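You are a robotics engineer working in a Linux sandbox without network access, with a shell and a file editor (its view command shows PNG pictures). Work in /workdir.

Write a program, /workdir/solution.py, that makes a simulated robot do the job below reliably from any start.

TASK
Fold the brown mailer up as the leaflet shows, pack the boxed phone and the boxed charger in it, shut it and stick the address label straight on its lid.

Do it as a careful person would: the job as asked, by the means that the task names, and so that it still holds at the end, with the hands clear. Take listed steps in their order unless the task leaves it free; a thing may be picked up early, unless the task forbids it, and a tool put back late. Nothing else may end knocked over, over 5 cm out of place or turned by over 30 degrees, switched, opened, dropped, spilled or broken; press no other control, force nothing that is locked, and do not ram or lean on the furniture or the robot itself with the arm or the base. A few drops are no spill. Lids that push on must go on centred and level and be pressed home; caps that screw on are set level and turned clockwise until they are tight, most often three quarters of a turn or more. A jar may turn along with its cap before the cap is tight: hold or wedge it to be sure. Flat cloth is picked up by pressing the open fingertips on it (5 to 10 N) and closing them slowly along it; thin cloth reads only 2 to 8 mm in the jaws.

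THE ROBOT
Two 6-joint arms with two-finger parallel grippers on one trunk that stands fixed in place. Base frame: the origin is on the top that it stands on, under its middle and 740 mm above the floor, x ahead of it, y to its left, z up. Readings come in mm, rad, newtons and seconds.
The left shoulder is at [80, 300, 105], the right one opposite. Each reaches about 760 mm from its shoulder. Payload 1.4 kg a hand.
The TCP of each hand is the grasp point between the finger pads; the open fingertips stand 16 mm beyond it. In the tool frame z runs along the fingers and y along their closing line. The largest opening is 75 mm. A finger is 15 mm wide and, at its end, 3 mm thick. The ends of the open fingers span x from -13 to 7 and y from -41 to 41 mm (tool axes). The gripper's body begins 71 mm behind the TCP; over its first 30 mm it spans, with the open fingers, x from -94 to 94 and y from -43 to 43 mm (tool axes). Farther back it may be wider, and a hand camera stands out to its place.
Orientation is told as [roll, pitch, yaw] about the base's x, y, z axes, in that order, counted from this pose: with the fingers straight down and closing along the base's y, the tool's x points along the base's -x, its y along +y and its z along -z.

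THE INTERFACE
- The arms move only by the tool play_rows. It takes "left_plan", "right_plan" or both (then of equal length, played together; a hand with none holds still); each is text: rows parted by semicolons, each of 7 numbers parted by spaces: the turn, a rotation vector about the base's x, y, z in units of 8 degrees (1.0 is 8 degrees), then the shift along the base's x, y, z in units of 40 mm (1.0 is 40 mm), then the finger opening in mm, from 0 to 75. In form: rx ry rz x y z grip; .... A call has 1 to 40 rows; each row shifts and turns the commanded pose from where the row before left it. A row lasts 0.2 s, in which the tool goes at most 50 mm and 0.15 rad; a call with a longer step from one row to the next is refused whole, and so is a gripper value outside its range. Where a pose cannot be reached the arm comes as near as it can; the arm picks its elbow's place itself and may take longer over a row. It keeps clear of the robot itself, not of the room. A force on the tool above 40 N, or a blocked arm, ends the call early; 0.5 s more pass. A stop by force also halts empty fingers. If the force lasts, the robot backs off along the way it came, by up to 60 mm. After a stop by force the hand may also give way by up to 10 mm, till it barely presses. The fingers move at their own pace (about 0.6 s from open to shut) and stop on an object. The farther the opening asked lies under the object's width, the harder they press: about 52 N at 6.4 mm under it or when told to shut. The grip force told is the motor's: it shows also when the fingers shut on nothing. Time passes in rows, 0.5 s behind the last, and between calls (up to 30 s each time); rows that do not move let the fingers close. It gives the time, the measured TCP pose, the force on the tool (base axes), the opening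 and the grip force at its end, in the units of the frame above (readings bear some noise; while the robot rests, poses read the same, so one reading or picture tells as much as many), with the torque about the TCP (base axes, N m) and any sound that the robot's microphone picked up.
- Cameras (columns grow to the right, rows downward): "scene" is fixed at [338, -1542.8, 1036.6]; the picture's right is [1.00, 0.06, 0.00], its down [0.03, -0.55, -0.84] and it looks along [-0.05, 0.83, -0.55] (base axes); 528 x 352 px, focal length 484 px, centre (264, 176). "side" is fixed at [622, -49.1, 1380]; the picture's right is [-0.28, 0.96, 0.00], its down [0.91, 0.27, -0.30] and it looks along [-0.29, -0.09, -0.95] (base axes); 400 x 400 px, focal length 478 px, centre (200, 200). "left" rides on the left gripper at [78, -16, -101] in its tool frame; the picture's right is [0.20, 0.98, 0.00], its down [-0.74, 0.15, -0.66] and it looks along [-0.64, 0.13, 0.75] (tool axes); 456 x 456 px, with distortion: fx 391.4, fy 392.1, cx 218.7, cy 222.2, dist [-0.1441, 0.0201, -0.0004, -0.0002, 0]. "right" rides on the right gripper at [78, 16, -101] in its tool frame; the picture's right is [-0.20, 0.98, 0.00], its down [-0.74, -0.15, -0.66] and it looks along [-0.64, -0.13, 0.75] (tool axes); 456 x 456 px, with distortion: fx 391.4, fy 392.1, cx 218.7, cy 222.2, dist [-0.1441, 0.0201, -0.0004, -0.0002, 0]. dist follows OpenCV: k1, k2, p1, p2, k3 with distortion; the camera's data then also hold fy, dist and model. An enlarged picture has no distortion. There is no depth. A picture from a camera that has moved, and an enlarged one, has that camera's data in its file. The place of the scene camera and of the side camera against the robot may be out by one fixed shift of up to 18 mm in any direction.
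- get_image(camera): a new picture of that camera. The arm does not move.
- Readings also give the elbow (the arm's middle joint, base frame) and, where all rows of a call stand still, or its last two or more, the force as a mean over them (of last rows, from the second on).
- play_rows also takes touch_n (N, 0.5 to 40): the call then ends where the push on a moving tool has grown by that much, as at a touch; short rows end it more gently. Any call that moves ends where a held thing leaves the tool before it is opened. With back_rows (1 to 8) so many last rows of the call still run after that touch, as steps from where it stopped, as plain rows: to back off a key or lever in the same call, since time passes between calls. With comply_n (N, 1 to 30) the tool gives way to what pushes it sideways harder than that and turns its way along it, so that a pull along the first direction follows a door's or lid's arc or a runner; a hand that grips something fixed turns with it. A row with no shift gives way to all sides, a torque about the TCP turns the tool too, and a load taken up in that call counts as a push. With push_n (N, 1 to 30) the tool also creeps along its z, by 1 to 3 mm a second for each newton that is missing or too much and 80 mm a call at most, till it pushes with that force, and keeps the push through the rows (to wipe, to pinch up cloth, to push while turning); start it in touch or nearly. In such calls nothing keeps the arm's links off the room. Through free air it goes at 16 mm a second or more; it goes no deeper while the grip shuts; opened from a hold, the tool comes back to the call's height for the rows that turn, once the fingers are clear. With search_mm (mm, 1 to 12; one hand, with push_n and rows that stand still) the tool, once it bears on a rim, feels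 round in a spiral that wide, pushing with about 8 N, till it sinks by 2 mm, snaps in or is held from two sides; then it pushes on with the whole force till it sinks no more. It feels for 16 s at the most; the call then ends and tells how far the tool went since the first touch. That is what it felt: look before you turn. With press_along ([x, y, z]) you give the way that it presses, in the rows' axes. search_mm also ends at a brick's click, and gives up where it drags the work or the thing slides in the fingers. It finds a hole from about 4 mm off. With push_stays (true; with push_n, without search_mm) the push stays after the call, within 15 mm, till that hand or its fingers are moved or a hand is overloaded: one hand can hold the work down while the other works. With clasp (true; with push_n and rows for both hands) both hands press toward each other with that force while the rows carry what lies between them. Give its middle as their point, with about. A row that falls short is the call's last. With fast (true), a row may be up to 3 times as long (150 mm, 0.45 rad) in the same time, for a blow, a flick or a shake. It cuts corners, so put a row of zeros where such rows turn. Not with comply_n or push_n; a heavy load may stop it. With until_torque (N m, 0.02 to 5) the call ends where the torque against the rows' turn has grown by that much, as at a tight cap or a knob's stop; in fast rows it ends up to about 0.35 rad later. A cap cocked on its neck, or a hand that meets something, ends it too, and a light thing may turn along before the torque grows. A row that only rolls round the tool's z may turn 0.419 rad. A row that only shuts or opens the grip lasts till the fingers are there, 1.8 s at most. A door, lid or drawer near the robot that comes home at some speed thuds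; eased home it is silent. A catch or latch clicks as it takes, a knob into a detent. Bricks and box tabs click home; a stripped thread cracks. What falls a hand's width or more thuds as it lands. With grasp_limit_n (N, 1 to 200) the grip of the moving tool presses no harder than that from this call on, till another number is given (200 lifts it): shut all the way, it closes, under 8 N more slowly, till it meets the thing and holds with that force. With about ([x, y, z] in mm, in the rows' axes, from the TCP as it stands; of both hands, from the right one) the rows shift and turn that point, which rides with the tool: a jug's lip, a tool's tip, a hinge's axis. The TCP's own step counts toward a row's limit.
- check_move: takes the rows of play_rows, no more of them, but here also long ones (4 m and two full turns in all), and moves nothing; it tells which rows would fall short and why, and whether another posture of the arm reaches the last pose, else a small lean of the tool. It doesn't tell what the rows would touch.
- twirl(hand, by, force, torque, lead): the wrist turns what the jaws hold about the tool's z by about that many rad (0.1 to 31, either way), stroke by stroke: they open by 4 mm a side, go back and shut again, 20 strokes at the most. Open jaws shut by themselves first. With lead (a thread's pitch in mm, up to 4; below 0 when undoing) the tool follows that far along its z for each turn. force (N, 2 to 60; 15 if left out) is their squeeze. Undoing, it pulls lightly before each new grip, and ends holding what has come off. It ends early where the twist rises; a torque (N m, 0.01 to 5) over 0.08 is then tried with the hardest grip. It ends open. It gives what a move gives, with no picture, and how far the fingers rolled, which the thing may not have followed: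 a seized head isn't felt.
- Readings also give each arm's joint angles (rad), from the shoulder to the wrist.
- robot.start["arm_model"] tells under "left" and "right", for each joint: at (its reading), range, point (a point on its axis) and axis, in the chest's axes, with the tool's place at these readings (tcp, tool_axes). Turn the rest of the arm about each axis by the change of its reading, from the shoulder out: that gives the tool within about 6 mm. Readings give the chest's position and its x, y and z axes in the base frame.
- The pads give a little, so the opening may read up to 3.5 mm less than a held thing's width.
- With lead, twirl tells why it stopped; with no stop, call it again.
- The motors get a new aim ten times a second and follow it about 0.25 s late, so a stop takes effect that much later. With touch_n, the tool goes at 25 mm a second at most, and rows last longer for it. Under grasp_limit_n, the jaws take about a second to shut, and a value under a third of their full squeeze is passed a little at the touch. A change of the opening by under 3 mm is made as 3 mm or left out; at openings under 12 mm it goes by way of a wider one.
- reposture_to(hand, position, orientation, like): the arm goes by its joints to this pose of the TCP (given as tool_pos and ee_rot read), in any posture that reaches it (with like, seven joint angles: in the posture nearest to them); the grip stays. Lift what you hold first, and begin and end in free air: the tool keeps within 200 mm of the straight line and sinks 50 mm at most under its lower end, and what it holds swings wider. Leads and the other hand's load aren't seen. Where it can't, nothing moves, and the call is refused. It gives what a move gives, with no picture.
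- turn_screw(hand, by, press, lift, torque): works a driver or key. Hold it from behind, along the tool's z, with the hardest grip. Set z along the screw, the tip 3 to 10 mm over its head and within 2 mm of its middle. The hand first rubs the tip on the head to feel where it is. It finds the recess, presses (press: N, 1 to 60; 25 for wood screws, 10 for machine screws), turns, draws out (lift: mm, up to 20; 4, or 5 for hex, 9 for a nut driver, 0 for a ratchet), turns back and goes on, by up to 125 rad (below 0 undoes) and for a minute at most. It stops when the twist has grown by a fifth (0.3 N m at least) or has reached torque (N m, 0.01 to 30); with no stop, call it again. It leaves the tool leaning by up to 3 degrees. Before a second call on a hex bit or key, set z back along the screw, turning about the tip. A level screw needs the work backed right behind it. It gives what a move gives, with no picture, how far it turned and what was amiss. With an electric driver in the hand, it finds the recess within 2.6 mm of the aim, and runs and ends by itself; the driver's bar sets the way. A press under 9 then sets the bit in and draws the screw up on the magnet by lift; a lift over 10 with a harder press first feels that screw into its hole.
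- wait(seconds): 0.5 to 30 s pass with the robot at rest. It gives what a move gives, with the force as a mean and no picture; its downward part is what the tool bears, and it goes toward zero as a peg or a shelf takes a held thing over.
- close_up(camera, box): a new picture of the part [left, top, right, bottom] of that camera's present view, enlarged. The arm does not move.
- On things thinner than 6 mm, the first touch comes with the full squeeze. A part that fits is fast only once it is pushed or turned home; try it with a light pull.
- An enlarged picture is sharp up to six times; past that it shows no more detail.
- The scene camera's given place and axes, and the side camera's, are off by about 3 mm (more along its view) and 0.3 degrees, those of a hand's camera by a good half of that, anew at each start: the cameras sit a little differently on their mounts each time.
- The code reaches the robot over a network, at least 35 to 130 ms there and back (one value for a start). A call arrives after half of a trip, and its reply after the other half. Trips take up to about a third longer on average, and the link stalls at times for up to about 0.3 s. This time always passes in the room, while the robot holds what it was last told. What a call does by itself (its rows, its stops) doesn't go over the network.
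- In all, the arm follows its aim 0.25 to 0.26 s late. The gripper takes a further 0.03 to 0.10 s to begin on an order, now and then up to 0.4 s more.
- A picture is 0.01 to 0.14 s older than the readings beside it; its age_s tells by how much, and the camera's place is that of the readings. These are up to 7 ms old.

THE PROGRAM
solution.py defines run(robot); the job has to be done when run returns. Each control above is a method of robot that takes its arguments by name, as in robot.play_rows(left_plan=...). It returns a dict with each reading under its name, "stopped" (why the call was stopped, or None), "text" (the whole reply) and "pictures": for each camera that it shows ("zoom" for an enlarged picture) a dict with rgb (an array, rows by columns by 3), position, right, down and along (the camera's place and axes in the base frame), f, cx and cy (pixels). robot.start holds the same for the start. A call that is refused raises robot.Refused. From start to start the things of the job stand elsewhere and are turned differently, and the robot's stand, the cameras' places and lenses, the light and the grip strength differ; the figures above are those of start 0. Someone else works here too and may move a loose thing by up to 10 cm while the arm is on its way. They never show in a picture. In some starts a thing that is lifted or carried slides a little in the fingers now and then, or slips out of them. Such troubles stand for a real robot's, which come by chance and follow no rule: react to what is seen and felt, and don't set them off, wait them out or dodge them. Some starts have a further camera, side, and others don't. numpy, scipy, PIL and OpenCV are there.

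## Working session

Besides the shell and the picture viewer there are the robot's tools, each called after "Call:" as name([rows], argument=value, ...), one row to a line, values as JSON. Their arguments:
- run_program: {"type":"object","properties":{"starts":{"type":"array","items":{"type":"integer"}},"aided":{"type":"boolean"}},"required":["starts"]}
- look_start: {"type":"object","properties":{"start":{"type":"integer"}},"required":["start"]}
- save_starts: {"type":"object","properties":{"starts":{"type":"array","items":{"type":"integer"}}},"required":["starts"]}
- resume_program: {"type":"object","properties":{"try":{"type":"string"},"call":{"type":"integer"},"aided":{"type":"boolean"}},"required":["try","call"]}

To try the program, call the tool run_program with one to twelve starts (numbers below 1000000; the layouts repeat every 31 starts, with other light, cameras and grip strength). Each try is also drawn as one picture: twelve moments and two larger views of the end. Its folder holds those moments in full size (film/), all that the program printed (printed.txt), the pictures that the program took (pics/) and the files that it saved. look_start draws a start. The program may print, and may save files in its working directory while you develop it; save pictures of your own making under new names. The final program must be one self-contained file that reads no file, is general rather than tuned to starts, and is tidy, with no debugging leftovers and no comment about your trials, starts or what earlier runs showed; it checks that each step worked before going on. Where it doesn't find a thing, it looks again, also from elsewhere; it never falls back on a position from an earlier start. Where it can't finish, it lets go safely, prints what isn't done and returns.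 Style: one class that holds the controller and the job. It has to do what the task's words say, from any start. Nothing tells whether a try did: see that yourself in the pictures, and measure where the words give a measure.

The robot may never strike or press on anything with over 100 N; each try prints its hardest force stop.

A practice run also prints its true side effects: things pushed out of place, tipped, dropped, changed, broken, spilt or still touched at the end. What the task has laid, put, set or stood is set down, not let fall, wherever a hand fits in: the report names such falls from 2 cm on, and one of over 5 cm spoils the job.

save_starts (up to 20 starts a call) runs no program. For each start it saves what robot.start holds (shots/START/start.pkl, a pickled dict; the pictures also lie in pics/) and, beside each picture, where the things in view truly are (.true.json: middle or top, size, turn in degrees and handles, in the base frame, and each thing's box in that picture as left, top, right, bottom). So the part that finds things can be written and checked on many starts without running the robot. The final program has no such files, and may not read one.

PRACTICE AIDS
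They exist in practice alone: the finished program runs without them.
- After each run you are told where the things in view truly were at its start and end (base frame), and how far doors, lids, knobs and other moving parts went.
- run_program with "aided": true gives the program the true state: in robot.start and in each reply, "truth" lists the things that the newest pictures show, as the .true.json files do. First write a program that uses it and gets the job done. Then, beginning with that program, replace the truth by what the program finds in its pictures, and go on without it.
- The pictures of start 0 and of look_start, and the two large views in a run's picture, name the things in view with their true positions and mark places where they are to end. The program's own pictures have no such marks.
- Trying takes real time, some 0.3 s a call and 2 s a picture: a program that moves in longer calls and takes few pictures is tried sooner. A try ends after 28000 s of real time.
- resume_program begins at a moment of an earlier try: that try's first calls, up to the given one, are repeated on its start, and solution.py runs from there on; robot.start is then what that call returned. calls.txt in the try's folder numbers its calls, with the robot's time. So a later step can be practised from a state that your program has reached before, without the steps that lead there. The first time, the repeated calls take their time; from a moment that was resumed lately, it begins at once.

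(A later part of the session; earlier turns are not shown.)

```bash
cd /workdir && cat src/g_fold.py src/h_job.py
```

```text
    # ---------------------------------------------------------------- folding

    def riding(self, name, folds, place, axes, give, **more):
        """A stop that is given in the flat blank's frame and rides with a panel."""
        panel = panel_poses({**self.folds, **folds})[name]
        return stop(apply(panel, place), panel[:3, :3] @ axes, give, folds, **more)

    def bear(self, end, task):
        """Press a leaning wall nearly flat and keep it there, so that it springs back to upright."""
        for _ in range(14):
            force = rotate(inverse(self.box), self.force(task.hand))
            tip = apply(inverse(self.box), self.tip(task.hand)) + GIVE_PER_N * force
            angle = bearing(vec(end * tip[0] - 66.4, tip[2] - CARD / 2))
            if angle > 153 or norm(force) > 34:
                break
            along, across = vec(end * cos(angle), 0, sin(angle)), vec(-end * sin(angle), 0, cos(angle))
            ahead = min(7, 160 - angle) * across + np.clip(force @ along / 2, -4, 4) * along
            if not self.nudge(task.hand, rotate(self.box, ahead), step=4):
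                break
        self.wait(10)

    def front_ways(self):
        """Hook a fingertip under the front wall, where it hangs over the table's edge, and raise it."""
        for side, y in product(SIDES, (-80, -45, 45, 80)):
            def at(place, angle):
                return stop(place, tool_axes(180, 0.3 * angle - 35, side * (45 - 0.1 * angle)), (10, 10, 10),
                            {'front': angle}, point=(6, 0, 16))
            stops = [at(place, 0) for place in ((160, y, 30), (150, y, -15), (116, y, -15))]
            stops += [at(wall_point(1, a, 48, y) - (14 * sin(a), 0, 1.5), a) for a in range(0, 121, 20)]
            stops[-1].then = self.pause(2)
            stops += [at(wall_point(1, 80, 60, y, 12), 68), at(wall_point(1, 70, 85, y, 25), 68)]
            yield way(stops, FRONT, brace((-20, y / 2, 7), (25, 60)), abs(y) / 60, {'front': 62})

    def back_ways(self):
        """Hook a fingertip under the flap, where it hangs over the table's edge, and raise lid and back wall as one.

        A lid that has given way at its own crease stands clear, and the fingertip goes under the wall itself.
        """
        radius, aside = (224, 57) if self.folds['lid'] < 35 else (44, 82)
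        for side, lean in product(SIDES, (0, 15, 30)):
            def at(place, angle):
                return stop(place, pitched_axes(side, lean, -56), (10, 10, 10), {'back': angle})
            y = -side * aside
            stops = [at((-66.4 - radius - out, y, z), 0) for out, z in ((58, 28), (48, -15), (0, -15))]
            stops += [at(wall_point(-1, a, radius, y, 2), a) for a in range(5, 111, 15)]
            stops[-1].then = self.pause(3)
            stops += [at(wall_point(-1, 85, radius, y, 5), 85), at(wall_point(-1, 65, radius + 10, y, 40), 62)]
            yield way(stops, BACK, LID_BRACE, lean / 20, {'back': 62})

    def crease_ways(self, end):
        """Fold a raised wall far over from its outer face."""
        name, radius = WALLS[end], 55 - 5 * end
        for side, lean, y in product(SIDES, (0, 20), (-25, 25)):
            def at(angle, behind, fold=90):
                return stop(wall_point(end, angle, radius, y, behind), pitched_axes(side, lean, 52 * end), (10, 12, 12),
                            {name: min(angle, fold)})
            start = self.folds[name]
            stops = [at(start + 10, 45, start), *[at(angle, -2) for angle in np.linspace(start, 135, 5)]]
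            stops[-1].then, stops[-1].folds[name] = partial(self.bear, end), 120 + 30 * end
            stops += [at(130, 2), at(105, 2), at(80, 2), at(80, 30)]
            touched, hold = (FRONT, brace((-22, y, 7), (8, 30))) if end > 0 else (BACK, LID_BRACE)
            yield way(stops, touched, hold, lean / 20, dict(zip(touched, (92, -38, -38, -28))))

    def ear_ways(self, end, side):
        """Push an ear round from its outer face, far beyond square."""
        name = (WALLS[end] + ' ear', side)
        start = min(0, self.folds[name])

        def at(angle, radius=50, height=None, behind=4, fold=None, **more):
            height = height or np.interp(angle, (60, 130), (16, 24))
            place = apply(panel_poses({WALLS[end]: 90, name: angle})[name],
                          (end * (66.4 + height), side * (104.8 + radius), -behind))
            return stop(place, rolled_axes(20, side * np.interp(fold or angle, (60, 130), (52, 25))), (10, 15, 20), **more)

        stops = [at(start, 60, 70, 32), at(start, behind=28), *map(at, np.linspace(start, 150, 8)[:-1]),
                 at(150, firm=15, then=self.pause(10)), at(125), at(100), at(80, 50, 75, fold=130)]
        yield way(stops, [name], brace((10, -40 * side, 7), (20, 30)), result={name: 90})

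    def side_ways(self, side):
        """Raise a side from beyond the table's edge, and roll its inner wall down with one finger on each wall."""
        walls = [(part, side) for part in ('outer', 'rim', 'inner')]

        def at(x, y, z, roll=54, **more):
            return stop((x, side * y, z), rolled_axes(25, side * roll), (0, 12 + roll / 7, 0), **more)

        def around(inner, outer, **more):
            return astride(*[vec(15, side * y, z) for y, z in (inner, outer)], rolled_axes(25, 0), **more)

        stops = [at(end * x, 94, z) for end in SIDES for x, z in ((54, 82), (52, 53), (28, 51), (26, 82))]
        stops += [at(-42, 265, 30), at(-42, 260, -12), at(-42, 212, -12)]
        stops += [at(min(15, 1.2 * a - 42), 108.2 + 103 * cos(a) - 14 * sin(a) * (a < 60), 1.5 + 103 * sin(a))
                  for a in (10, 30, 50, 70, 88)]
        if self.folds['outer', side] > 25:
            stops = [around((130, 135), (180, 80)), around((100, 115), (150, 60))]
        stops += [around(*pair, firm=15) for pair in (
            ((84, 94), (124, 54)), ((72, 78), (115, 44)), ((69, 62), (112, 40)), ((73, 48), (112, 35)),
            ((80, 34), (112, 28)), ((84, 15), (112, 14)))]
        stops += [at(15, 103, 21, 0, opening=17, firm=1), at(15, 105.5, 29, 0, opening=8, firm=1),
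                  at(15, 105, 34, 0, opening=24, firm=1, then=self.latch), at(15, 105, 95, 0, opening=30)]
        yield way(stops, walls + [('front ear', side), ('back ear', side)], brace((10, -40 * side, 7), (20, 30)),
                  result=dict(zip(walls, (90, 81, 99))))

    def roll(self, side, task):
        self.heard = ''
        self.follow(task)
        if 'click' in self.heard:
            latched = {**dict.fromkeys((*task.way.skip, *WALLS.values()), 90), **task.way.result}
            self.folds.update(latched)
            self.fast.update(latched)

    def latch(self, task):
        """Stroke the double wall downward in a light grip until its tabs click."""
        hand, start = task.hand, self.aim[task.hand]
        for squeeze, lift in ((4, 0), (2, 0), (3, 4), (1, 0), (7, 4), (2, 0)):
            if 'click' in self.heard:
                break
            self.move(hand, grip=0, rest=6, grasp_limit_n=squeeze)
            self.move(hand, raised(start, lift), raised(start, -20), step=2)
            self.move(hand, grip=18, rest=2, grasp_limit_n=200)
            self.move(hand, start, step=6)

    def flap_ways(self):
        """Pinch the flap from its end and turn it far over."""
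        start, lid = self.folds['flap'], self.folds['lid']
        for side, slant in product(SIDES, (65, 50)):
            axes = axes_along(vec(cos(slant), -side * sin(slant), 0), vec(sin(slant), side * cos(slant), 0))

            def at(angle, opening=0, back=0, then=None):
                return self.riding('flap', {'flap': angle, 'lid': lid - angle / 10},
                                   (-273, 45 * side, 1.5) - back * axes[:, 2], axes,
                                   (10, 15, 10) if back else (0, 5, 0), opening=opening, then=then)
            stops = [at(start, 36, 70), at(start, 36), *map(at, np.linspace(start, 122, 8)[:-1]),
                     at(122, then=self.pause(10)), at(105), at(88), at(70), at(70, 30), at(70, 30, 62)]
            yield way(stops, ['flap', 'lid'], brace((20, -55 * side, 7), (10, 15)), (65 - slant) / 15, {'flap': 70})

    def wing_ways(self, side):
        """Push a wing round with one finger, and nip it nearly flat against the lid with the other behind the lid."""
        name = ('wing', side)
        for camera, slant in product(SIDES, (80, 62)):
            axes = axes_along(vec(cos(slant), -side * sin(slant), 0), camera * vec(sin(slant), side * cos(slant), 0))

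            def at(out, height, opening=60, tilt=8, sway=0, **more):
                place = (np.interp(out, (-20, 20), (-195, -168)), side * (96.4 + out), height - opening / 2)
                return self.riding('lid', {'lid': self.folds['lid'] + sway}, place, rotation((side * tilt, 0, 0)) @ axes,
                                   (6, 8, 0), opening=opening, **more)

            stops = [at(85, -22), at(40, -18), at(35, 14, sway=8, firm=12), at(24, 27, sway=8, firm=12), at(10, 37, sway=4)]
            if self.folds[name] > 45:
                stops = [at(70, 36)]
            stops += [at(-12, 37), at(-32, 28, 40, 4), at(-36, 6, 12, 0, firm=1, then=self.pause(4)),
                      at(-36, 68, 75, 6), at(25, 68, 75, 12), at(55, 68, 75, 16)]
            yield way(stops, [name, 'lid'], brace((-20, 0, 7), (20, 40)), (80 - slant) / 18, {name: 92})

    def shut_ways(self):
        """Curl the flap in between the open fingers and press the lid down, with the other hand behind the mailer.

        A lid that stands open is creased first. The fingertip then bears on the root of the flap and toward the
        lid's crease, which holds the mailer down.
        """
        start, flap = 90 - self.folds['lid'], self.folds['flap']
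        for side, lean in product(SIDES, (0, 14, 28)):
            def over(rise, above=2, short=8, then=None):
                pitch = np.interp(rise, (20, 110), (-5, -20))
                place = flap_point(rise, flap, 14, above, short) - 14 * vec(cos(pitch), 0, -sin(pitch))
                return stop(place, pitched_axes(side, lean, pitch), (8, 15, 15), {'lid': 90 - rise}, 28, then=then)

            def around(rise, curl=120, above=0, slope=None, opening=None, **more):
                first = lid_point(rise, 32, 1.5 + above)
                span = flap_point(rise, curl, 36) - first
                if slope is not None:
                    span = (opening or norm(span)) * vec(cos(slope), 0, sin(slope))
                return astride(first, first + span, pitched_axes(side, lean, 0), folds={'lid': 90 - rise}, **more)

            crease = [over(start, 30, 0), *map(over, np.linspace(start, 14, 8)[:-1]), over(14, then=self.pause(6)),
                      over(26), over(40), over(52, 25)] if start > 65 else []
            rest = 51 if crease else start
            stops = [*crease, around(rest, above=25, slope=rest - 48, opening=75)]
            stops += [around(rise, curl, firm=25) for rise, curl in ((38, flap), (37, 92), (34, 120), (26, 120), (19, 120))]
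            stops += [around(17, slope=-15, firm=1), around(10, slope=5, firm=25),
                      around(1, slope=5, firm=25, then=lambda task: self.press(task.hand, 8, 6)),
                      around(1, above=40, slope=5)]
            hold = brace((-70, 0, 36), (0, 40), pitched_axes(*grid(SIDES, (0, 20, 35), [-35]).T), 0, ['back'], len(crease))
            yield way(stops, ['front', *LID], hold, lean / 12, {'lid': 39} if crease else {'lid': 90, 'flap': 90},
                      until=len(crease) or None)

    # ---------------------------------------------------------------- packing and labelling

    def best_grasp(self, name, hand, grasps, opening, offsets):
        """Which of some grasps on a thing suits a hand best, also when shifted by each offset, and its cost.

        The earlier grasps are preferred.
        """
        if name not in self.things:
            return None, np.inf
        poses = self.things[name] @ shift([(0, 0, 0), *offsets])[:, None] @ grasps
        costs = self.trouble(hand, poses, np.array(self.room_blocks([name])), opening, margin=4).max(0)
        costs += np.arange(len(grasps)) / 5
        best = costs.argmin()
        return Record(grasp=grasps[best], balls=self.balls_at(hand, poses[0, best], opening)), costs[best]

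    def come_near(self, name, hand, near, opening):
        """Take a hand to a pose in a thing's frame, and return that frame as it is seen from there."""
        was = self.things[name]
        self.make_room(hand, [was @ near])
        self.travel(hand, was @ near, opening)
        top = apply(was, [(0, 0, SIZES[name][2])])
        views = [self.snap(hand), *[self.zoom(camera, top, 170) for camera in self.fixed_cameras]]
        require(self.find_thing(name, views, was) and norm(((self.things[name] - was) @ near)[:3, 3]) < 12,
                f'the {name} was moved')
        return self.things[name]

    def take_up(self, name, task, centres, radius):
        """Note that a hand holds a thing, which some balls in the thing's frame stand for."""
        grasp = task.way.fetch.grasp
        self.held = Record(name=name, hand=task.hand, way=task.way, origin=self.things.pop(name) @ grasp,
                           load=vec(*apply(inverse(grasp), centres).T, radius))

    def pack_ways(self, name):
        """Set a boxed thing across the mailer's floor, or on the phone."""
        base, width = CARD + SIZES['phone'][2] * (name != 'phone'), SIZES[name][1]
        for hand, lean in product(HANDS, (0, -10, 10, -20, 20, 30, 40)):
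            roll, along, end = grid((0, -10, 10), (10, 0, 20, -10), SIDES).T
            grasps = tip_pose(tool_axes(90 - 90 * end, lean, roll), vec(along * end, 0, 5))
            fetch, cost = self.best_grasp(name, hand, grasps, width + 19, [(0, 0, 55)])
            for side in SIDES if cost < 2 * GOOD else ():
                def at(height, give, opening=width - 6, then=None):
                    along = apply(fetch.grasp, TIP)[0] * np.sign(fetch.grasp[0, 0])
                    return stop((5, side * (along + 5), height), tool_axes(90 * side, lean), give,
                                opening=opening, then=then)
                stops = [at(95, (10, 12, 0)), at(62, (4, 6, 0)), at(base + 8, (0, 0, 0), then=self.set_down),
                         at(base + 28, (2, 3, 0), width + 12), at(80, (10, 12, 0), width + 12)]
                yield way(stops, cost=cost + abs(lean) / 14, hands=[hand], fetch=fetch)

    def pick_up(self, name, task):
        """Take a boxed thing by its long sides."""
        hand, grasp, (length, width, _) = task.hand, task.way.fetch.grasp, SIZES[name]
        goal = self.come_near(name, hand, raised(backed(grasp, 25), 25), width + 19) @ grasp
        if self.move(hand, backed(goal, 25), goal, step=8) and self.strain(hand, goal, 8, within=1.5):
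            self.move(hand, grip=width - 6, rest=2)
        if self.grasps(hand, name):
            self.take_up(name, task, vec(np.linspace(-0.5, 0.5, 5) * (length - width / 2), 0, 9), width / 2)
        self.move(hand, backed(goal, 25), raised(backed(goal, 25), 35), step=8,
                  grip=None if self.held else width + 19)
        require(self.held, f'the fingers missed the {name}')

    def set_down(self, task):
        """Lower the held thing until it is borne, and let go of it."""
        require(self.held, 'the hand is empty')
        self.move(task.hand, rest=3, push_n=3, press_along=[0, 0, -1])
        name, self.held = self.held.name, None
        self.finished.add(name)
        self.move(task.hand, grip=SIZES[name][1] + 12)

    def pack(self, name, task):
        if not self.held:
            self.pick_up(name, task)
        self.follow(task)

    def find_again(self, name):
        """Find a thing that has been lost from sight; one that has slipped into the mailer may stay there."""
        require(self.seek(name), f'the {name} was not found')
        corners = apply(inverse(self.box) @ self.things[name], grid((-0.5, 0.5), (-0.5, 0.5), [0]) * SIZES[name])
        if name != 'label' and (abs(corners[:, :2]) < (70, 106)).all():
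            self.finished.add(name)
            del self.things[name]

    def label_ways(self):
        """Lay the label on the lid from the end that the fingers hold; the other hand sticks it down."""
        for hand, side, slant in product(HANDS, SIDES, (0, 20)):
            def grasp(tilt, height):
                axes = rotation((0, 0, -side * slant)) @ axes_along(vec(0, side * cos(tilt), -sin(tilt)), (-1, 0, 0))
                return tip_pose(axes, vec(36, -16 * side, height), (0, 0, 16))

            grasps = np.array([grasp(tilt, 73) for tilt in range(25, 50, 5)])
            fetch, cost = self.best_grasp('label', hand, grasps, 26, [(25, -25 * side, 5), PEEL[-1]])
            for tilt, yaw in product((28, 40), (0, 180)) if cost < 2 * GOOD else ():
                frame = flat_pose(0, LABEL_ASIDE, yaw) @ shift((0, 0, 66))

                def at(x, y, z, give=(0, 0, 0), **more):
                    target = frame @ shift((x, -side * y, z)) @ grasp(tilt, 6)
                    return stop(apply(target, TIP), target[:3, :3], give, **more)

                hang = 46 * sin(tilt)
                stops = [at(0, 0, 75, (15, 15, 15)), at(0, 0, hang + 8, firm=8), at(0, 0, hang - 8, firm=8),
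                         at(0, 2, 0, firm=8, then=self.stick), at(0, 2, 5, opening=12, firm=1),
                         at(24, 32, 11, opening=12, firm=1), at(24, 32, 35, (10, 10, 10), opening=12)]
                hold = brace(apply(frame, (-18, 8 * side, 4)), (6, 6), force=5, skip=['lid'], start=3)
                yield way(stops, ['lid'], hold, cost + tilt / 14 - 2 + slant / 20, hands=[hand], fetch=fetch)

    def stick(self, task):
        self.held = None
        with suppress(RuntimeError):
            self.set_hold(task)

    def label(self, task):
        """Pinch the label where it overhangs the feeder, peel it off, and lay it on."""
        if not self.held:
            hand, grasp = task.hand, task.way.fetch.grasp
            frame = self.come_near('label', hand, shift(vec(25, np.copysign(25, grasp[1, 3]), 5)) @ grasp, 30)
            self.move(hand, frame @ grasp, step=6)
            self.strain(hand, frame @ grasp, 8, within=1)
            self.move(hand, grip=0, rest=2)
            self.move(hand, *frame @ shift(PEEL) @ grasp, step=4)
            self.take_up('label', task, [(-20, 0, 70), (15, 0, 70)], 38)
        self.follow(task)

    def rub_ways(self):
        """Press the label down from end to end."""
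        frame = flat_pose(0, LABEL_ASIDE, 0) if self.label_place is None else self.label_place
        for camera, lean in product(range(0, 360, 90), (0, 20)):
            stops = [stop(apply(frame, (x, 0, z)), tool_axes(camera, lean), (0, 10, 25), opening=30 * (camera % 180 == 0))
                     for x in range(-36, 37, 18) for z in (76, 59, 76)]
            stops[-1].then = lambda task: self.finished.add('rubbing')
            yield way([stop(stops[0].place + (0, 0, 30), stops[0].axes, (10, 10, 25)), *stops], ['lid'],
                      cost=lean / 10 + camera % 180 / 45)

    # ---------------------------------------------------------------- the job

    def stages(self):
        """The steps in their order; those of one stage are best done with the mailer in one place."""
        def step(name, ways, done, run=self.follow, weight=5, thing=None):
            return Record(name=name, ways=lambda: list(ways()), done=done, run=run, weight=weight, thing=thing,
                          tries=0, moves=0)

        def fold(name, ways, hinge, least, weight=5, covered=lambda: False):
            new = step(name, ways, lambda: self.folds[hinge] > least - 3 * new.tries or covered(), weight=weight)
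            return new

        yield [fold('raise the front wall', self.front_ways, 'front', 54)]
        yield [fold('raise the back wall', self.back_ways, 'back', 45),
               *[fold(f'crease the {WALLS[end]} wall', partial(self.crease_ways, end), WALLS[end], 83, 3 + 2 * end)
                 for end in (-1, 1)]]
        boxes, costs, _ = self.carries()
        for side in sorted(SIDES, key=lambda side: min(costs + self.outlook([*self.side_ways(side)], boxes, 9))):
            yield [*[fold(f'fold a {WALLS[end]} ear in', partial(self.ear_ways, end, side), (WALLS[end] + ' ear', side),
                          75, covered=lambda: self.folds['outer', side] > 25) for end in SIDES],
                   step('roll a side wall in', partial(self.side_ways, side), lambda: ('inner', side) in self.fast,
                        partial(self.roll, side), 9)]
        yield [fold('fold the flap', self.flap_ways, 'flap', 54),
               *[fold('fold a wing', partial(self.wing_ways, side), ('wing', side), 80) for side in SIDES]]
        yield [*[step(f'pack the {name}', partial(self.pack_ways, name), partial(self.finished.issuperset, [name]),
                      partial(self.pack, name), 9, name) for name in ('phone', 'charger')],
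               step('shut the lid', self.shut_ways, lambda: self.is_shut(self.folds), weight=12),
               step('stick the label on', self.label_ways, lambda: self.label_place is not None, self.label, 20, 'label'),
               step('press the label down', self.rub_ways, lambda: 'rubbing' in self.finished, weight=0)]

    def attempt(self, step, later):
        """Make one try at a step and look at the outcome, or else find what it needs or move the mailer for it."""
        if step.thing and step.thing not in self.things and not self.held:
            return self.find_again(step.thing)
        ways = [self.held.way] if self.held else step.ways()
        task = self.best_task(ways, self.box, 5)
        cost = task.cost + np.sum(self.prospect(later, self.box[None], 5))
        if cost > GOOD * (1 + step.moves) and step.moves < 6:
            bring = self.find_place(ways, later, min(cost, 2 * HOPELESS))
            if bring:
                step.moves += 1
                return bring()
        require(task.cost < HOPELESS, 'the arms find no way to do it')
        step.run(task)
        self.look(task.way.skip)
        step.tries += 1

    def back_off(self):
        """Draw back each hand that is at the mailer or at a thing."""
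        self.anchor(*HANDS)
        for hand in HANDS:
            if gaps(self.balls_now(hand)[:4], self.surroundings()).min() < 20:
                self.withdraw(hand, 50)

    def do_stage(self, stage):
        """Work on the first step of a stage that isn't seen to be done, until there is none."""
        setbacks = []
        while todo := [step for step in stage if not step.done()]:
            require(todo[0].tries < 6, f'cannot {todo[0].name}: six tries failed')
            require(len(setbacks) < 8, f'cannot {todo[0].name}: {setbacks and setbacks[-1]}')
            try:
                self.attempt(todo[0], todo[1:])
            except (RuntimeError, self.robot.Refused) as failure:
                setbacks.append(failure)
                with suppress(RuntimeError):
                    self.back_off()
                    self.look(HINGES)

    def let_go(self):
        """Put a held thing back where it was taken from, and take both hands clear."""
        self.back_off()
        if self.held:
            hand, origin = self.held.hand, self.held.origin
            self.travel(hand, raised(origin, 60))
            self.move(hand, origin, step=6)
            self.held = None
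            self.move(hand, grip=self.opening(hand) + 15)
            self.withdraw(hand, 60)

    def undone(self):
        parts = {'folding the mailer': all(('inner', side) in self.fast for side in SIDES),
                 'packing the phone': 'phone' in self.finished, 'packing the charger': 'charger' in self.finished,
                 'shutting the mailer': self.is_shut(self.folds),
                 'sticking the label on straight': 'rubbing' in self.finished and abs(wrap(yaw_of(self.label_place), 180)) < 6}
        return [part for part, done in parts.items() if not done]

    def work(self):
        try:
            self.survey()
            for stage in self.stages():
                self.do_stage(stage)
        except (RuntimeError, self.robot.Refused) as failure:
            print(f'Giving up: {failure}.')
            with suppress(RuntimeError, self.robot.Refused):
                self.let_go()
        if self.undone():
            print(f'Not done: {", ".join(self.undone())}.')


def run(robot):
    MailerJob(robot).work()
```

```bash
cd /workdir && cat src/d_see.py src/e_find.py
```

```text
    # ---------------------------------------------------------------- pictures

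    def view(self, camera, picture):
        """A picture as the logarithms of its colours, at twice its size and blank where the robot is in the way."""
        rgb, focal, centre = picture['rgb'], vec(picture['f'], picture.get('fy', picture['f'])), vec(picture['cx'], picture['cy'])
        if 'dist' in picture:
            lens = np.array([[focal[0], 0, centre[0]], [0, focal[1], centre[1]], [0, 0, 1]])
            rgb = cv2.undistort(rgb, lens, np.array(picture['dist'], float))
        colour = cv2.resize(np.log(cv2.GaussianBlur(rgb.astype(np.float32), (0, 0), 0.7) + 6), None, fx=2, fy=2)
        view = Record(camera=camera, colour=colour, focal=2 * focal, centre=2 * centre, given=eye_of(picture),
                      joints=self.joints(camera) if camera in HANDS else None)
        view.eye = self.eye(view)
        pixels = grid(*[np.arange(4, size, 8) for size in colour.shape[:2]])[:, ::-1]
        rays = rotate(view.eye, vec(*((pixels - view.centre) / view.focal).T, 1))
        stands = [(-z / 4, 0, z, 50 if z < 60 else 25) for z in range(0, 900, 30)]
        stands += [(*self.arms[hand].foot[:2], z, 42) for hand in HANDS for z in (10, 60, 110, 160)]
        robot = hidden(view.eye[:3, 3], rays, np.vstack([stands, *map(self.balls_now, HANDS)]))
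        robot = robot.reshape(len(range(4, len(colour), 8)), -1).astype(np.uint8)
        colour[cv2.resize(robot, colour.shape[1::-1], interpolation=cv2.INTER_NEAREST) > 0] = np.nan
        colour[[0, -1]] = colour[:, [0, -1]] = np.nan
        view.tone = cv2.resize(colour @ BROWN, None, fx=0.25, fy=0.25, interpolation=cv2.INTER_AREA)
        return view

    def eye(self, view):
        """Where the camera of a view truly stood."""
        if view.camera not in HANDS:
            return view.given @ from_six(self.errors[view.camera, 'fixed camera'])
        return self.correction(view.camera, view.joints) @ view.given @ from_six(self.errors[view.camera, 'hand camera'])

    def snap(self, camera):
        return self.view(camera, self.robot.get_image(camera=camera)['pictures'][camera])

    def zoom(self, camera, points, margin=30.0):
        """An enlarged view of some points by a fixed camera."""
        picture = self.cameras[camera]
        size = np.array(picture['rgb'].shape[1::-1])
        local = apply(inverse(eye_of(picture)), points)
        pixels = picture['f'] * local[:, :2] / local[:, 2:] + (picture['cx'], picture['cy'])
        share = ((np.ptp(pixels, axis=0) / 2 + picture['f'] * margin / local[:, 2].mean()) / size).max()
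        half = size * np.clip(share, 1 / 12, 1 / 2)
        middle = np.clip((pixels.min(0) + pixels.max(0)) / 2, half, size - half)
        reply = self.robot.close_up(camera=camera, box=[int(k) for k in (*middle - half, *middle + half)])
        return self.view(camera, reply['pictures']['zoom'])

    def park(self, hand, points, blocks=None, balls=None):
        """Take a hand to where it hides the least of some points from the fixed cameras, clear of blocks and balls."""
        heading, radius, height = grid(np.arange(-10, 100, 15) * OUTWARD[hand], (190, 250, 320), (170, 230, 290)).T
        places = self.arms[hand].foot + vec(radius * cos(heading), radius * sin(heading), height)
        axes = tool_axes(heading + 180, (radius + 1.6 * height - 470) / 7)
        poses = np.array([self.tool(hand), *tip_pose(axes, places)])
        joints = self.solve(hand, poses)[0]
        shade = [hidden(eye, points - eye, self.balls(hand, poses, joints, self.grip[hand])).mean(-1)
                 for eye in (eye_of(self.cameras[camera])[:3, 3] for camera in self.fixed_cameras)]
        trouble = self.trouble(hand, poses, self.surroundings() if blocks is None else blocks, self.grip[hand],
                               self.balls_now(OTHER[hand]) if balls is None else balls, 15)
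        best = np.argmin(np.dot((20, 10)[:len(shade)], shade) + norm(joints - joints[0]) / 2 + trouble / 20)
        if best:
            with suppress(RuntimeError):
                self.travel(hand, poses[best])

    def clear_view(self, points):
        for hand in HANDS:
            self.park(hand, points)

    # ---------------------------------------------------------------- outlines

    @staticmethod
    def flat_sheet():
        """Points on the edges of all panels, and a map of which panel lies at each half millimetre of the blank."""
        chart, edges = np.full((1300, 1300), 255, np.uint8), []
        for panel, (*_, corners) in enumerate(PANELS.values()):
            cv2.fillPoly(chart, [np.int32(2 * np.array(corners)[:, ::-1] + 650)], panel)
            edges += [(*point, *way, panel) for point, way in zip(*along_lines([*corners, corners[0]], 5))]
        edges = np.array(edges)
        return Record(chart=chart, points=edges[:, :3], ways=edges[:, 3:6], panel=edges[:, 6].astype(int))

    def mailer_points(self, box=None, folds=None):
        panels = np.array(list(panel_poses({**self.folds, **(folds or {})}).values()))[self.sheet.panel]
        return apply(self.box if box is None else box, rotate(panels, self.sheet.points) + panels[:, :3, 3])

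    def mailer_outline(self, view, box, folds):
        """The edges of the faces that a camera sees, with their insides to the left."""
        sheet, eye = self.sheet, view.eye[:3, 3]
        panels = box @ np.array(list(panel_poses(folds).values()))
        eyes = apply(inverse(panels), eye)
        facing = np.sign(eyes[sheet.panel, 2])
        own = panels[sheet.panel]
        points = rotate(own, sheet.points + np.cross(sheet.ways, WORLD[2, :3]) + vec(0, 0, CARD * (facing > 0))) + own[:, :3, 3]
        ways, sight = rotate(own, sheet.ways) * facing[:, None], unit(points - eye)

        def depths(probes):
            """How far behind each probe every panel lies in the line of sight; infinite where it does not."""
            rays = apply(inverse(panels), probes) - eyes[:, None]
            part = (CARD / 2 - eyes[:, None, 2]) / (rays[..., 2] + 1e-9)
            x, y = np.moveaxis(np.clip(2 * (eyes[:, None] + part[..., None] * rays) + 650, 0, 1299).astype(int), -1, 0)[:2]
            return np.where(sheet.chart[x, y] == np.arange(len(panels))[:, None], (part - 1) * norm(probes - eye), np.inf)

        across = unit(np.cross(sight, ways))
        within, beyond = depths(points - 1.5 * across), depths(points + 3 * across).min(0)
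        within[sheet.panel, np.arange(len(points))] = np.inf
        seen = (within.min(0) > -1) & (beyond > 8)
        return Record(points=points, ways=ways, seen=seen, tint=BROWN * np.isinf(beyond)[:, None],
                      shade=np.isfinite(beyond) / 0.3)

    @staticmethod
    def thing_outline(name, frame, view=None, spacing=5.0):
        """The edges of a thing's top; the charger is blue all round, so its near edges show at its foot."""
        lines = [(*point, *way, *tint) for corners, tint in LOOKS[name]
                 for point, way in zip(*along_lines(corners, spacing))]
        points, ways, tint = np.split(np.array(lines), 3, 1)
        points, ways = apply(frame, points), rotate(frame, ways)
        near = view and name == 'charger' and np.cross(ways, view.eye[:3, 3] - points)[:, 2] < 0
        return Record(points=points + vec(0, 0, np.where(near, 0, SIZES[name][2])), ways=ways, tint=tint,
                      seen=np.ones(len(lines), bool), shade=np.zeros(len(lines)))

    @staticmethod
    def edge_outline(*corners):
        points, ways = along_lines(corners, 8)
        return Record(points=points, ways=ways, tint=np.tile(CREAM, (len(points), 1)), seen=np.ones(len(points), bool),
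                      shade=np.zeros(len(points)))

    # ---------------------------------------------------------------- matching outlines to pictures

    @staticmethod
    def project(view, points):
        local = apply(inverse(view.eye), points)
        scale = view.focal / np.maximum(local[..., 2:], 1)
        return scale * local[..., :2] + view.centre, scale

    def contrast(self, view, outline, offsets, span, motion=WORLD):
        """How well the colours step across an outline shifted outward by each offset; NaN where it isn't seen.

        Also returns the outline's pixels and the pixel step of one millimetre outward.
        """
        points = apply(motion, outline.points)
        pixels, scale = self.project(view, points)
        ahead = unit(self.project(view, apply(motion, outline.points + outline.ways))[0] - pixels)
        outward = scale * vec(-ahead[..., 1], ahead[..., 0])
        colours = []
        for side in (-1, 0, 1):
            spots = pixels[..., None, :] + outward[..., None, :] * (
                np.array(offsets)[:, None] + side * np.maximum(span, 3 / scale[..., None, :1]))
            spots = np.clip(spots, 0, np.subtract(view.colour.shape[1::-1], 1)).astype(int)
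            colours.append(view.colour[spots[..., 1], spots[..., 0]])
        strength = (((colours[0] - colours[2]) * outline.tint[:, None]).sum(-1)
                    + outline.shade[:, None] * np.ptp(np.array(colours) @ BRIGHT, axis=0))
        return np.where(outline.seen[:, None], strength, np.nan), pixels, outward

    def support(self, views, outline, slack=2.0):
        """The contrast, from 0 to 1, at each point of an outline that one of the views shows."""
        offsets = np.linspace(-slack, slack, 5)
        found = np.concatenate([self.contrast(view, outline(view), offsets, 2.0)[0].max(1) for view in views])
        return np.clip(found[np.isfinite(found)], 0, 1)

    def search(self, views, outline, motions, span):
        """Some motions in the order of how well they take an outline to where the views show it."""
        scores = np.zeros(len(motions))
        for view in views:
            edges = outline(view)
            few = np.flatnonzero(edges.seen & (edges.shade == 0))
            edges = Record(**{key: part[few[::1 + len(few) // 60]] for key, part in vars(edges).items()})
            for first in range(0, len(motions), 2000):
                strength = self.contrast(view, edges, [0], span, motions[first:first + 2000])[0]
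                scores[first:first + 2000] += np.nansum(np.clip(strength, -0.5, 1) - 0.2, (1, 2))
        return motions[np.argsort(-scores)]

    def fit(self, views, outline, spread, reaches):
        """The change, of about the given spread, that lays `outline(view, change)` on the edges in the views.

        Also returns how much the edges tell about it, as the inverse of its covariance.
        """
        change, prior = np.zeros(len(spread)), np.diag(np.asarray(spread, float) ** -2)
        for reach in reaches:
            slopes, misses, weights = [], [], []
            offsets = np.linspace(-reach, reach, 1 + 2 * min(30, int(2 * reach)))
            for view in views:
                strength, pixels, outward = self.contrast(view, outline(view, change), offsets, max(1.5, reach / 8))
                best = (np.nan_to_num(strength) * np.exp(-0.5 * (offsets / reach) ** 2)).argmax(1)
                peak = strength[np.arange(len(best)), best]
                found = (peak > 0.35) & (np.isfinite(strength).mean(1) > 0.6)
                moved = [self.project(view, outline(view, change + 0.2 * way).points)[0] for way in np.eye(len(change))]
                slopes.append((((moved - pixels) * outward).sum(-1) / 0.2 / (outward ** 2).sum(-1).clip(1e-9)).T[found])
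                misses.append(offsets[best][found])
                weights.append(np.minimum(peak[found], 1))
            slope, miss, weight = map(np.concatenate, (slopes, misses, weights))
            step = np.zeros(len(change))
            for width in np.geomspace(reach, max(1, reach / 5), 6):
                trust = weight / (1 + ((miss - slope @ step) / width) ** 2) / max(2, reach / 2) ** 2
                information = slope.T @ (slope * trust[:, None])
                step = np.linalg.solve(information + prior, slope.T @ (trust * miss) - prior @ change)
            change = change + step
        return change, information

    # ---------------------------------------------------------------- finding things

    def find_blank(self, view):
        """Take the flat blank to be where a view shows it, and return whether it does."""
        self.box = flat_pose(250, 0, 0)
        for xs, ys, yaws, span in ((range(-120, 140, 20), range(-480, 500, 20), range(0, 360, 8), 16),
                                   (range(-18, 19, 6), range(-18, 19, 6), range(-8, 9, 2), 6)):
            motions = self.box @ flat_pose(*grid(xs, ys, yaws).T) @ inverse(self.box)
            best = self.search([view], lambda _: self.mailer_outline(view, self.box, {}), motions, span)[0]
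            self.box = best @ self.box
        support = self.support([view], lambda _: self.mailer_outline(view, self.box, {}), 6)
        return len(support) > 100 and support.mean() > 0.5

    def sight(self, view, reaches):
        """The mailer's pose in a camera's frame, and the weights that its six numbers deserve."""
        seen = inverse(view.eye) @ self.box
        spread = (3, 3, 3, 12, 12, 12) if view.camera in HANDS else (0.4, 0.4, 1, 12, 12, 12)
        change, information = self.fit(
            [view], lambda _, change: self.mailer_outline(view, view.eye @ from_six(change) @ seen, self.folds),
            spread, reaches)
        seen = from_six(change) @ seen
        support = self.support([view], lambda _: self.mailer_outline(view, view.eye @ seen, self.folds))
        doubt = np.linalg.inv(information + 1e-4 * np.eye(6)) + np.diag(np.repeat((0.1, 0.6), 3) ** 2)
        return seen, np.linalg.cholesky(np.linalg.inv(doubt)).T * (len(support) > 40 and support.mean() > 0.6)

    def calibrate(self, views, reaches):
        """Find the errors of the arms and the cameras, and the mailer's pose, that agree best with the views."""
        sights = [self.sight(view, reaches) for view in views]
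        box, doubts = self.box, [DOUBTS[kind] for _, kind in self.errors]

        def misses(numbers):
            self.box = box @ flat_pose(*numbers[:3])
            self.errors = dict(zip(self.errors, numbers[3:].reshape(-1, 6)))
            shifts = [rotate(eye_of(self.cameras[name]), self.errors[name, 'fixed camera'][3:])
                      for name in self.fixed_cameras]
            seen = [weights @ six_numbers(inverse(self.eye(view)) @ self.box @ inverse(place))
                    for view, (place, weights) in zip(views, sights)]
            return np.concatenate([*[miss / (1 + miss @ miss / 20) ** 0.25 for miss in seen], numbers[:3] / 100,
                                   numbers[3:] / np.ravel(doubts), (shifts[0] - shifts[-1]) / 6])

        misses(least_squares(misses, np.concatenate([(0, 0, 0), *self.errors.values()]), max_nfev=6).x)
        for view in views:
            view.eye = self.eye(view)
        return [view for view, (_, weights) in zip(views, sights) if weights.any()]

    def viewpoints(self, hand, points, count):
        """Unlike postures well over the table, in which a hand's camera sees many of some points."""
        x, y, z, *turns = self.random.uniform((160, -330, 95, 0, -45, -50), (490, 330, 240, 360, 40, 50), (30000, 6)).T
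        poses = tip_pose(tool_axes(*turns), vec(x, y + points[:, 1].mean(), z))
        poses = poses[(self.solve(hand, poses)[1] > 10) & (norm(poses[:, :2, 3] - self.arms[hand].foot[:2]) > 240)]
        poses = poses[:2000]
        poses = poses[self.trouble(hand, poses, self.surroundings(), 0, self.balls_now(OTHER[hand]), 10) == 0]
        require(len(poses), f'the {hand} hand finds no place to look from')
        local = apply(inverse(poses @ self.hand_camera[hand]), points)
        x, y = np.moveaxis(local[..., :2] / np.maximum(local[..., 2:], 1), -1, 0)
        worth = np.minimum(0.7, ((abs(x) < 0.52) & (y > -0.52) & (y < 0.3) & (local[..., 2] < 550)).mean(1))
        joints, chosen, unlike = self.solve(hand, poses)[0], [], np.full(len(poses), 3.0)
        for _ in range(count):
            chosen.append(np.argmax(worth ** 1.5 * unlike))
            unlike = np.minimum(unlike, norm((joints - joints[chosen[-1]]) * (2, 2, 2, 1.5, 1.5, 0.5)))
        return poses[sorted(chosen, key=lambda k: joints[k, 5])]

    def watch(self, points, turn=0):
        """A view of some points from a free hand, the nearer one in even turns; none if it can't get there."""
        hands, views = sorted(self.free_hands(), key=lambda hand: -OUTWARD[hand] * points[:, 1].mean()), []
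        hand = hands[turn % len(hands)]
        with suppress(RuntimeError):
            self.travel(hand, self.viewpoints(hand, points, 1)[0], 0)
            views.append(self.snap(hand))
        return views

    def find_edge(self, views, ends, way, distances):
        """How far from a line, in the given direction, the views show an edge of the table; None if they don't."""
        way = vec(*way, 0)
        far = self.search(views, lambda _: self.edge_outline(*ends), shift(np.outer(distances, way)), 6)[0, :3, 3] @ way

        def outline(_, change=(0,)):
            return self.edge_outline(*(ends + (far + change[0]) * way[:2]))

        far += self.fit(views, outline, [10], (8, 4))[0][0]
        support = self.support(views, outline, 8)
        return far if len(support) > 15 and support.mean() > 0.6 else None

    def find_table(self, views):
        """Find the table's front edge, and its left end, where the wall stands."""
        self.edge = self.find_edge(views, [(0, -650), (0, self.wall)], (1, 0), range(250, 600, 4)) or self.edge
        self.wall = self.find_edge(views, [(min(self.edge, 600), 0), (-50, 0)], (0, 1), range(400, 1000, 4)) or self.wall

    def settle_thing(self, name, views, frame):
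        """Lay a thing's outline on the edges near a pose; returns how well the views show it there, and its pose."""
        motions = frame @ flat_pose(*grid(*[range(-15, 16, 3)] * 2, range(-16, 17, 4)).T) @ inverse(frame)
        frame = self.search(views, lambda view: self.thing_outline(name, frame, view, 16), motions, 4)[0] @ frame

        def outline(view, change=(0, 0, 0)):
            return self.thing_outline(name, frame @ flat_pose(*change), view)

        frame = frame @ flat_pose(*self.fit(views, outline, (6, 6, 6), (6, 3))[0])
        strengths = np.hstack([self.contrast(view, outline(view), np.linspace(-2, 2, 5), 2.0)[0] for view in views])
        return np.clip(np.nan_to_num(strengths).max(1), 0, 1).mean(), frame

    def match_thing(self, name, views, near=None):
        """The pose in which some views show a thing, on the whole table or near a pose; None if they don't."""
        frame, sweep = WORLD, grid(range(40, 460, 12), range(-850, 620, 12), range(0, 360, 18))
        if near is not None:
            frame, sweep = near, grid(*[range(-130, 131, 10)] * 2, range(-84, 85, 12))
        frames, fits = self.search(views, lambda _: self.thing_outline(name, frame, None, 16),
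                                   frame @ flat_pose(*sweep.T) @ inverse(frame), 9) @ frame, []
        for _ in range(6):
            fits.append(self.settle_thing(name, views, frames[0]))
            frames = frames[norm(apply(frames, (50, 0, 0)) - apply(frames[0], (50, 0, 0)))
                            + norm((frames - frames[0])[:, :3, 3]) > 40]
        support, frame = max(fits, key=lambda fit: fit[0])
        return frame if support > 0.7 else None

    def find_thing(self, name, views, near=None):
        """Note where some views show a thing, or forget its place; returns whether they show it."""
        frame = self.match_thing(name, views, near)
        self.things.pop(name, None)
        if frame is not None:
            self.things[name] = frame
            if name == 'label':
                self.things['feeder'] = frame @ shift((-LABEL_ON_FEEDER, 0, 0))
        return frame is not None

    def seek(self, name):
        """Look for a thing on one stretch of the table after another, first from afar and then from the hands."""
        views, stretches = [], [grid(range(80, 400, 40), range(y - 150, y + 151, 50), [20]) for y in (-500, 300, -100)]
        for points in stretches:
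            self.clear_view(points)
            views += [self.zoom(camera, points, 150) for camera in self.fixed_cameras]
            if self.find_thing(name, views):
                return True
        for points in stretches * 2:
            views += self.watch(points)
            if self.find_thing(name, views):
                return True
        return False

    def study_blank(self):
        """Learn the arms' and the cameras' errors from views of the blank, and return whether it lay still."""
        points = self.mailer_points()[::6]
        self.clear_view(points)
        views = [self.zoom(camera, points) for camera in self.fixed_cameras]
        for hand in HANDS:
            for viewpoint in self.viewpoints(hand, points, 8):
                with suppress(RuntimeError):
                    self.travel(hand, viewpoint, 0)
                    views.append(self.snap(hand))
            self.park(hand, points)
        self.calibrate(views, (30, 20, 12, 6, 3))
        good = self.calibrate(views, (10, 5, 3))
        for view in views:
            self.learn_tone(view)
        self.find_table(views)
        return len(good) > len(views) / 2 and self.in_place()

    def survey(self):
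        """Find the blank, learn the errors from it, and find the table's edge and the things."""
        first = views = [self.view(camera, self.cameras[camera]) for camera in self.fixed_cameras]
        for _ in range(3):
            if any(map(self.find_blank, views)):
                self.find_table(views)
                if self.study_blank():
                    break
            self.clear_view(grid(range(100, 400, 40), range(-400, 401, 50), [0]))
            first = views = [self.snap(camera) for camera in self.fixed_cameras]
        else:
            raise RuntimeError('the flat mailer was not found')
        views = first + [self.snap(camera) for camera in self.fixed_cameras]
        for view in views:
            view.eye = self.eye(view)
        self.backdrop = [self.learn_tone(view) for view in views]
        self.find_table(views)
        for name in ('phone', 'charger', 'label'):
            if not self.find_thing(name, views):
                self.seek(name)
        self.last_seen = self.state()
```

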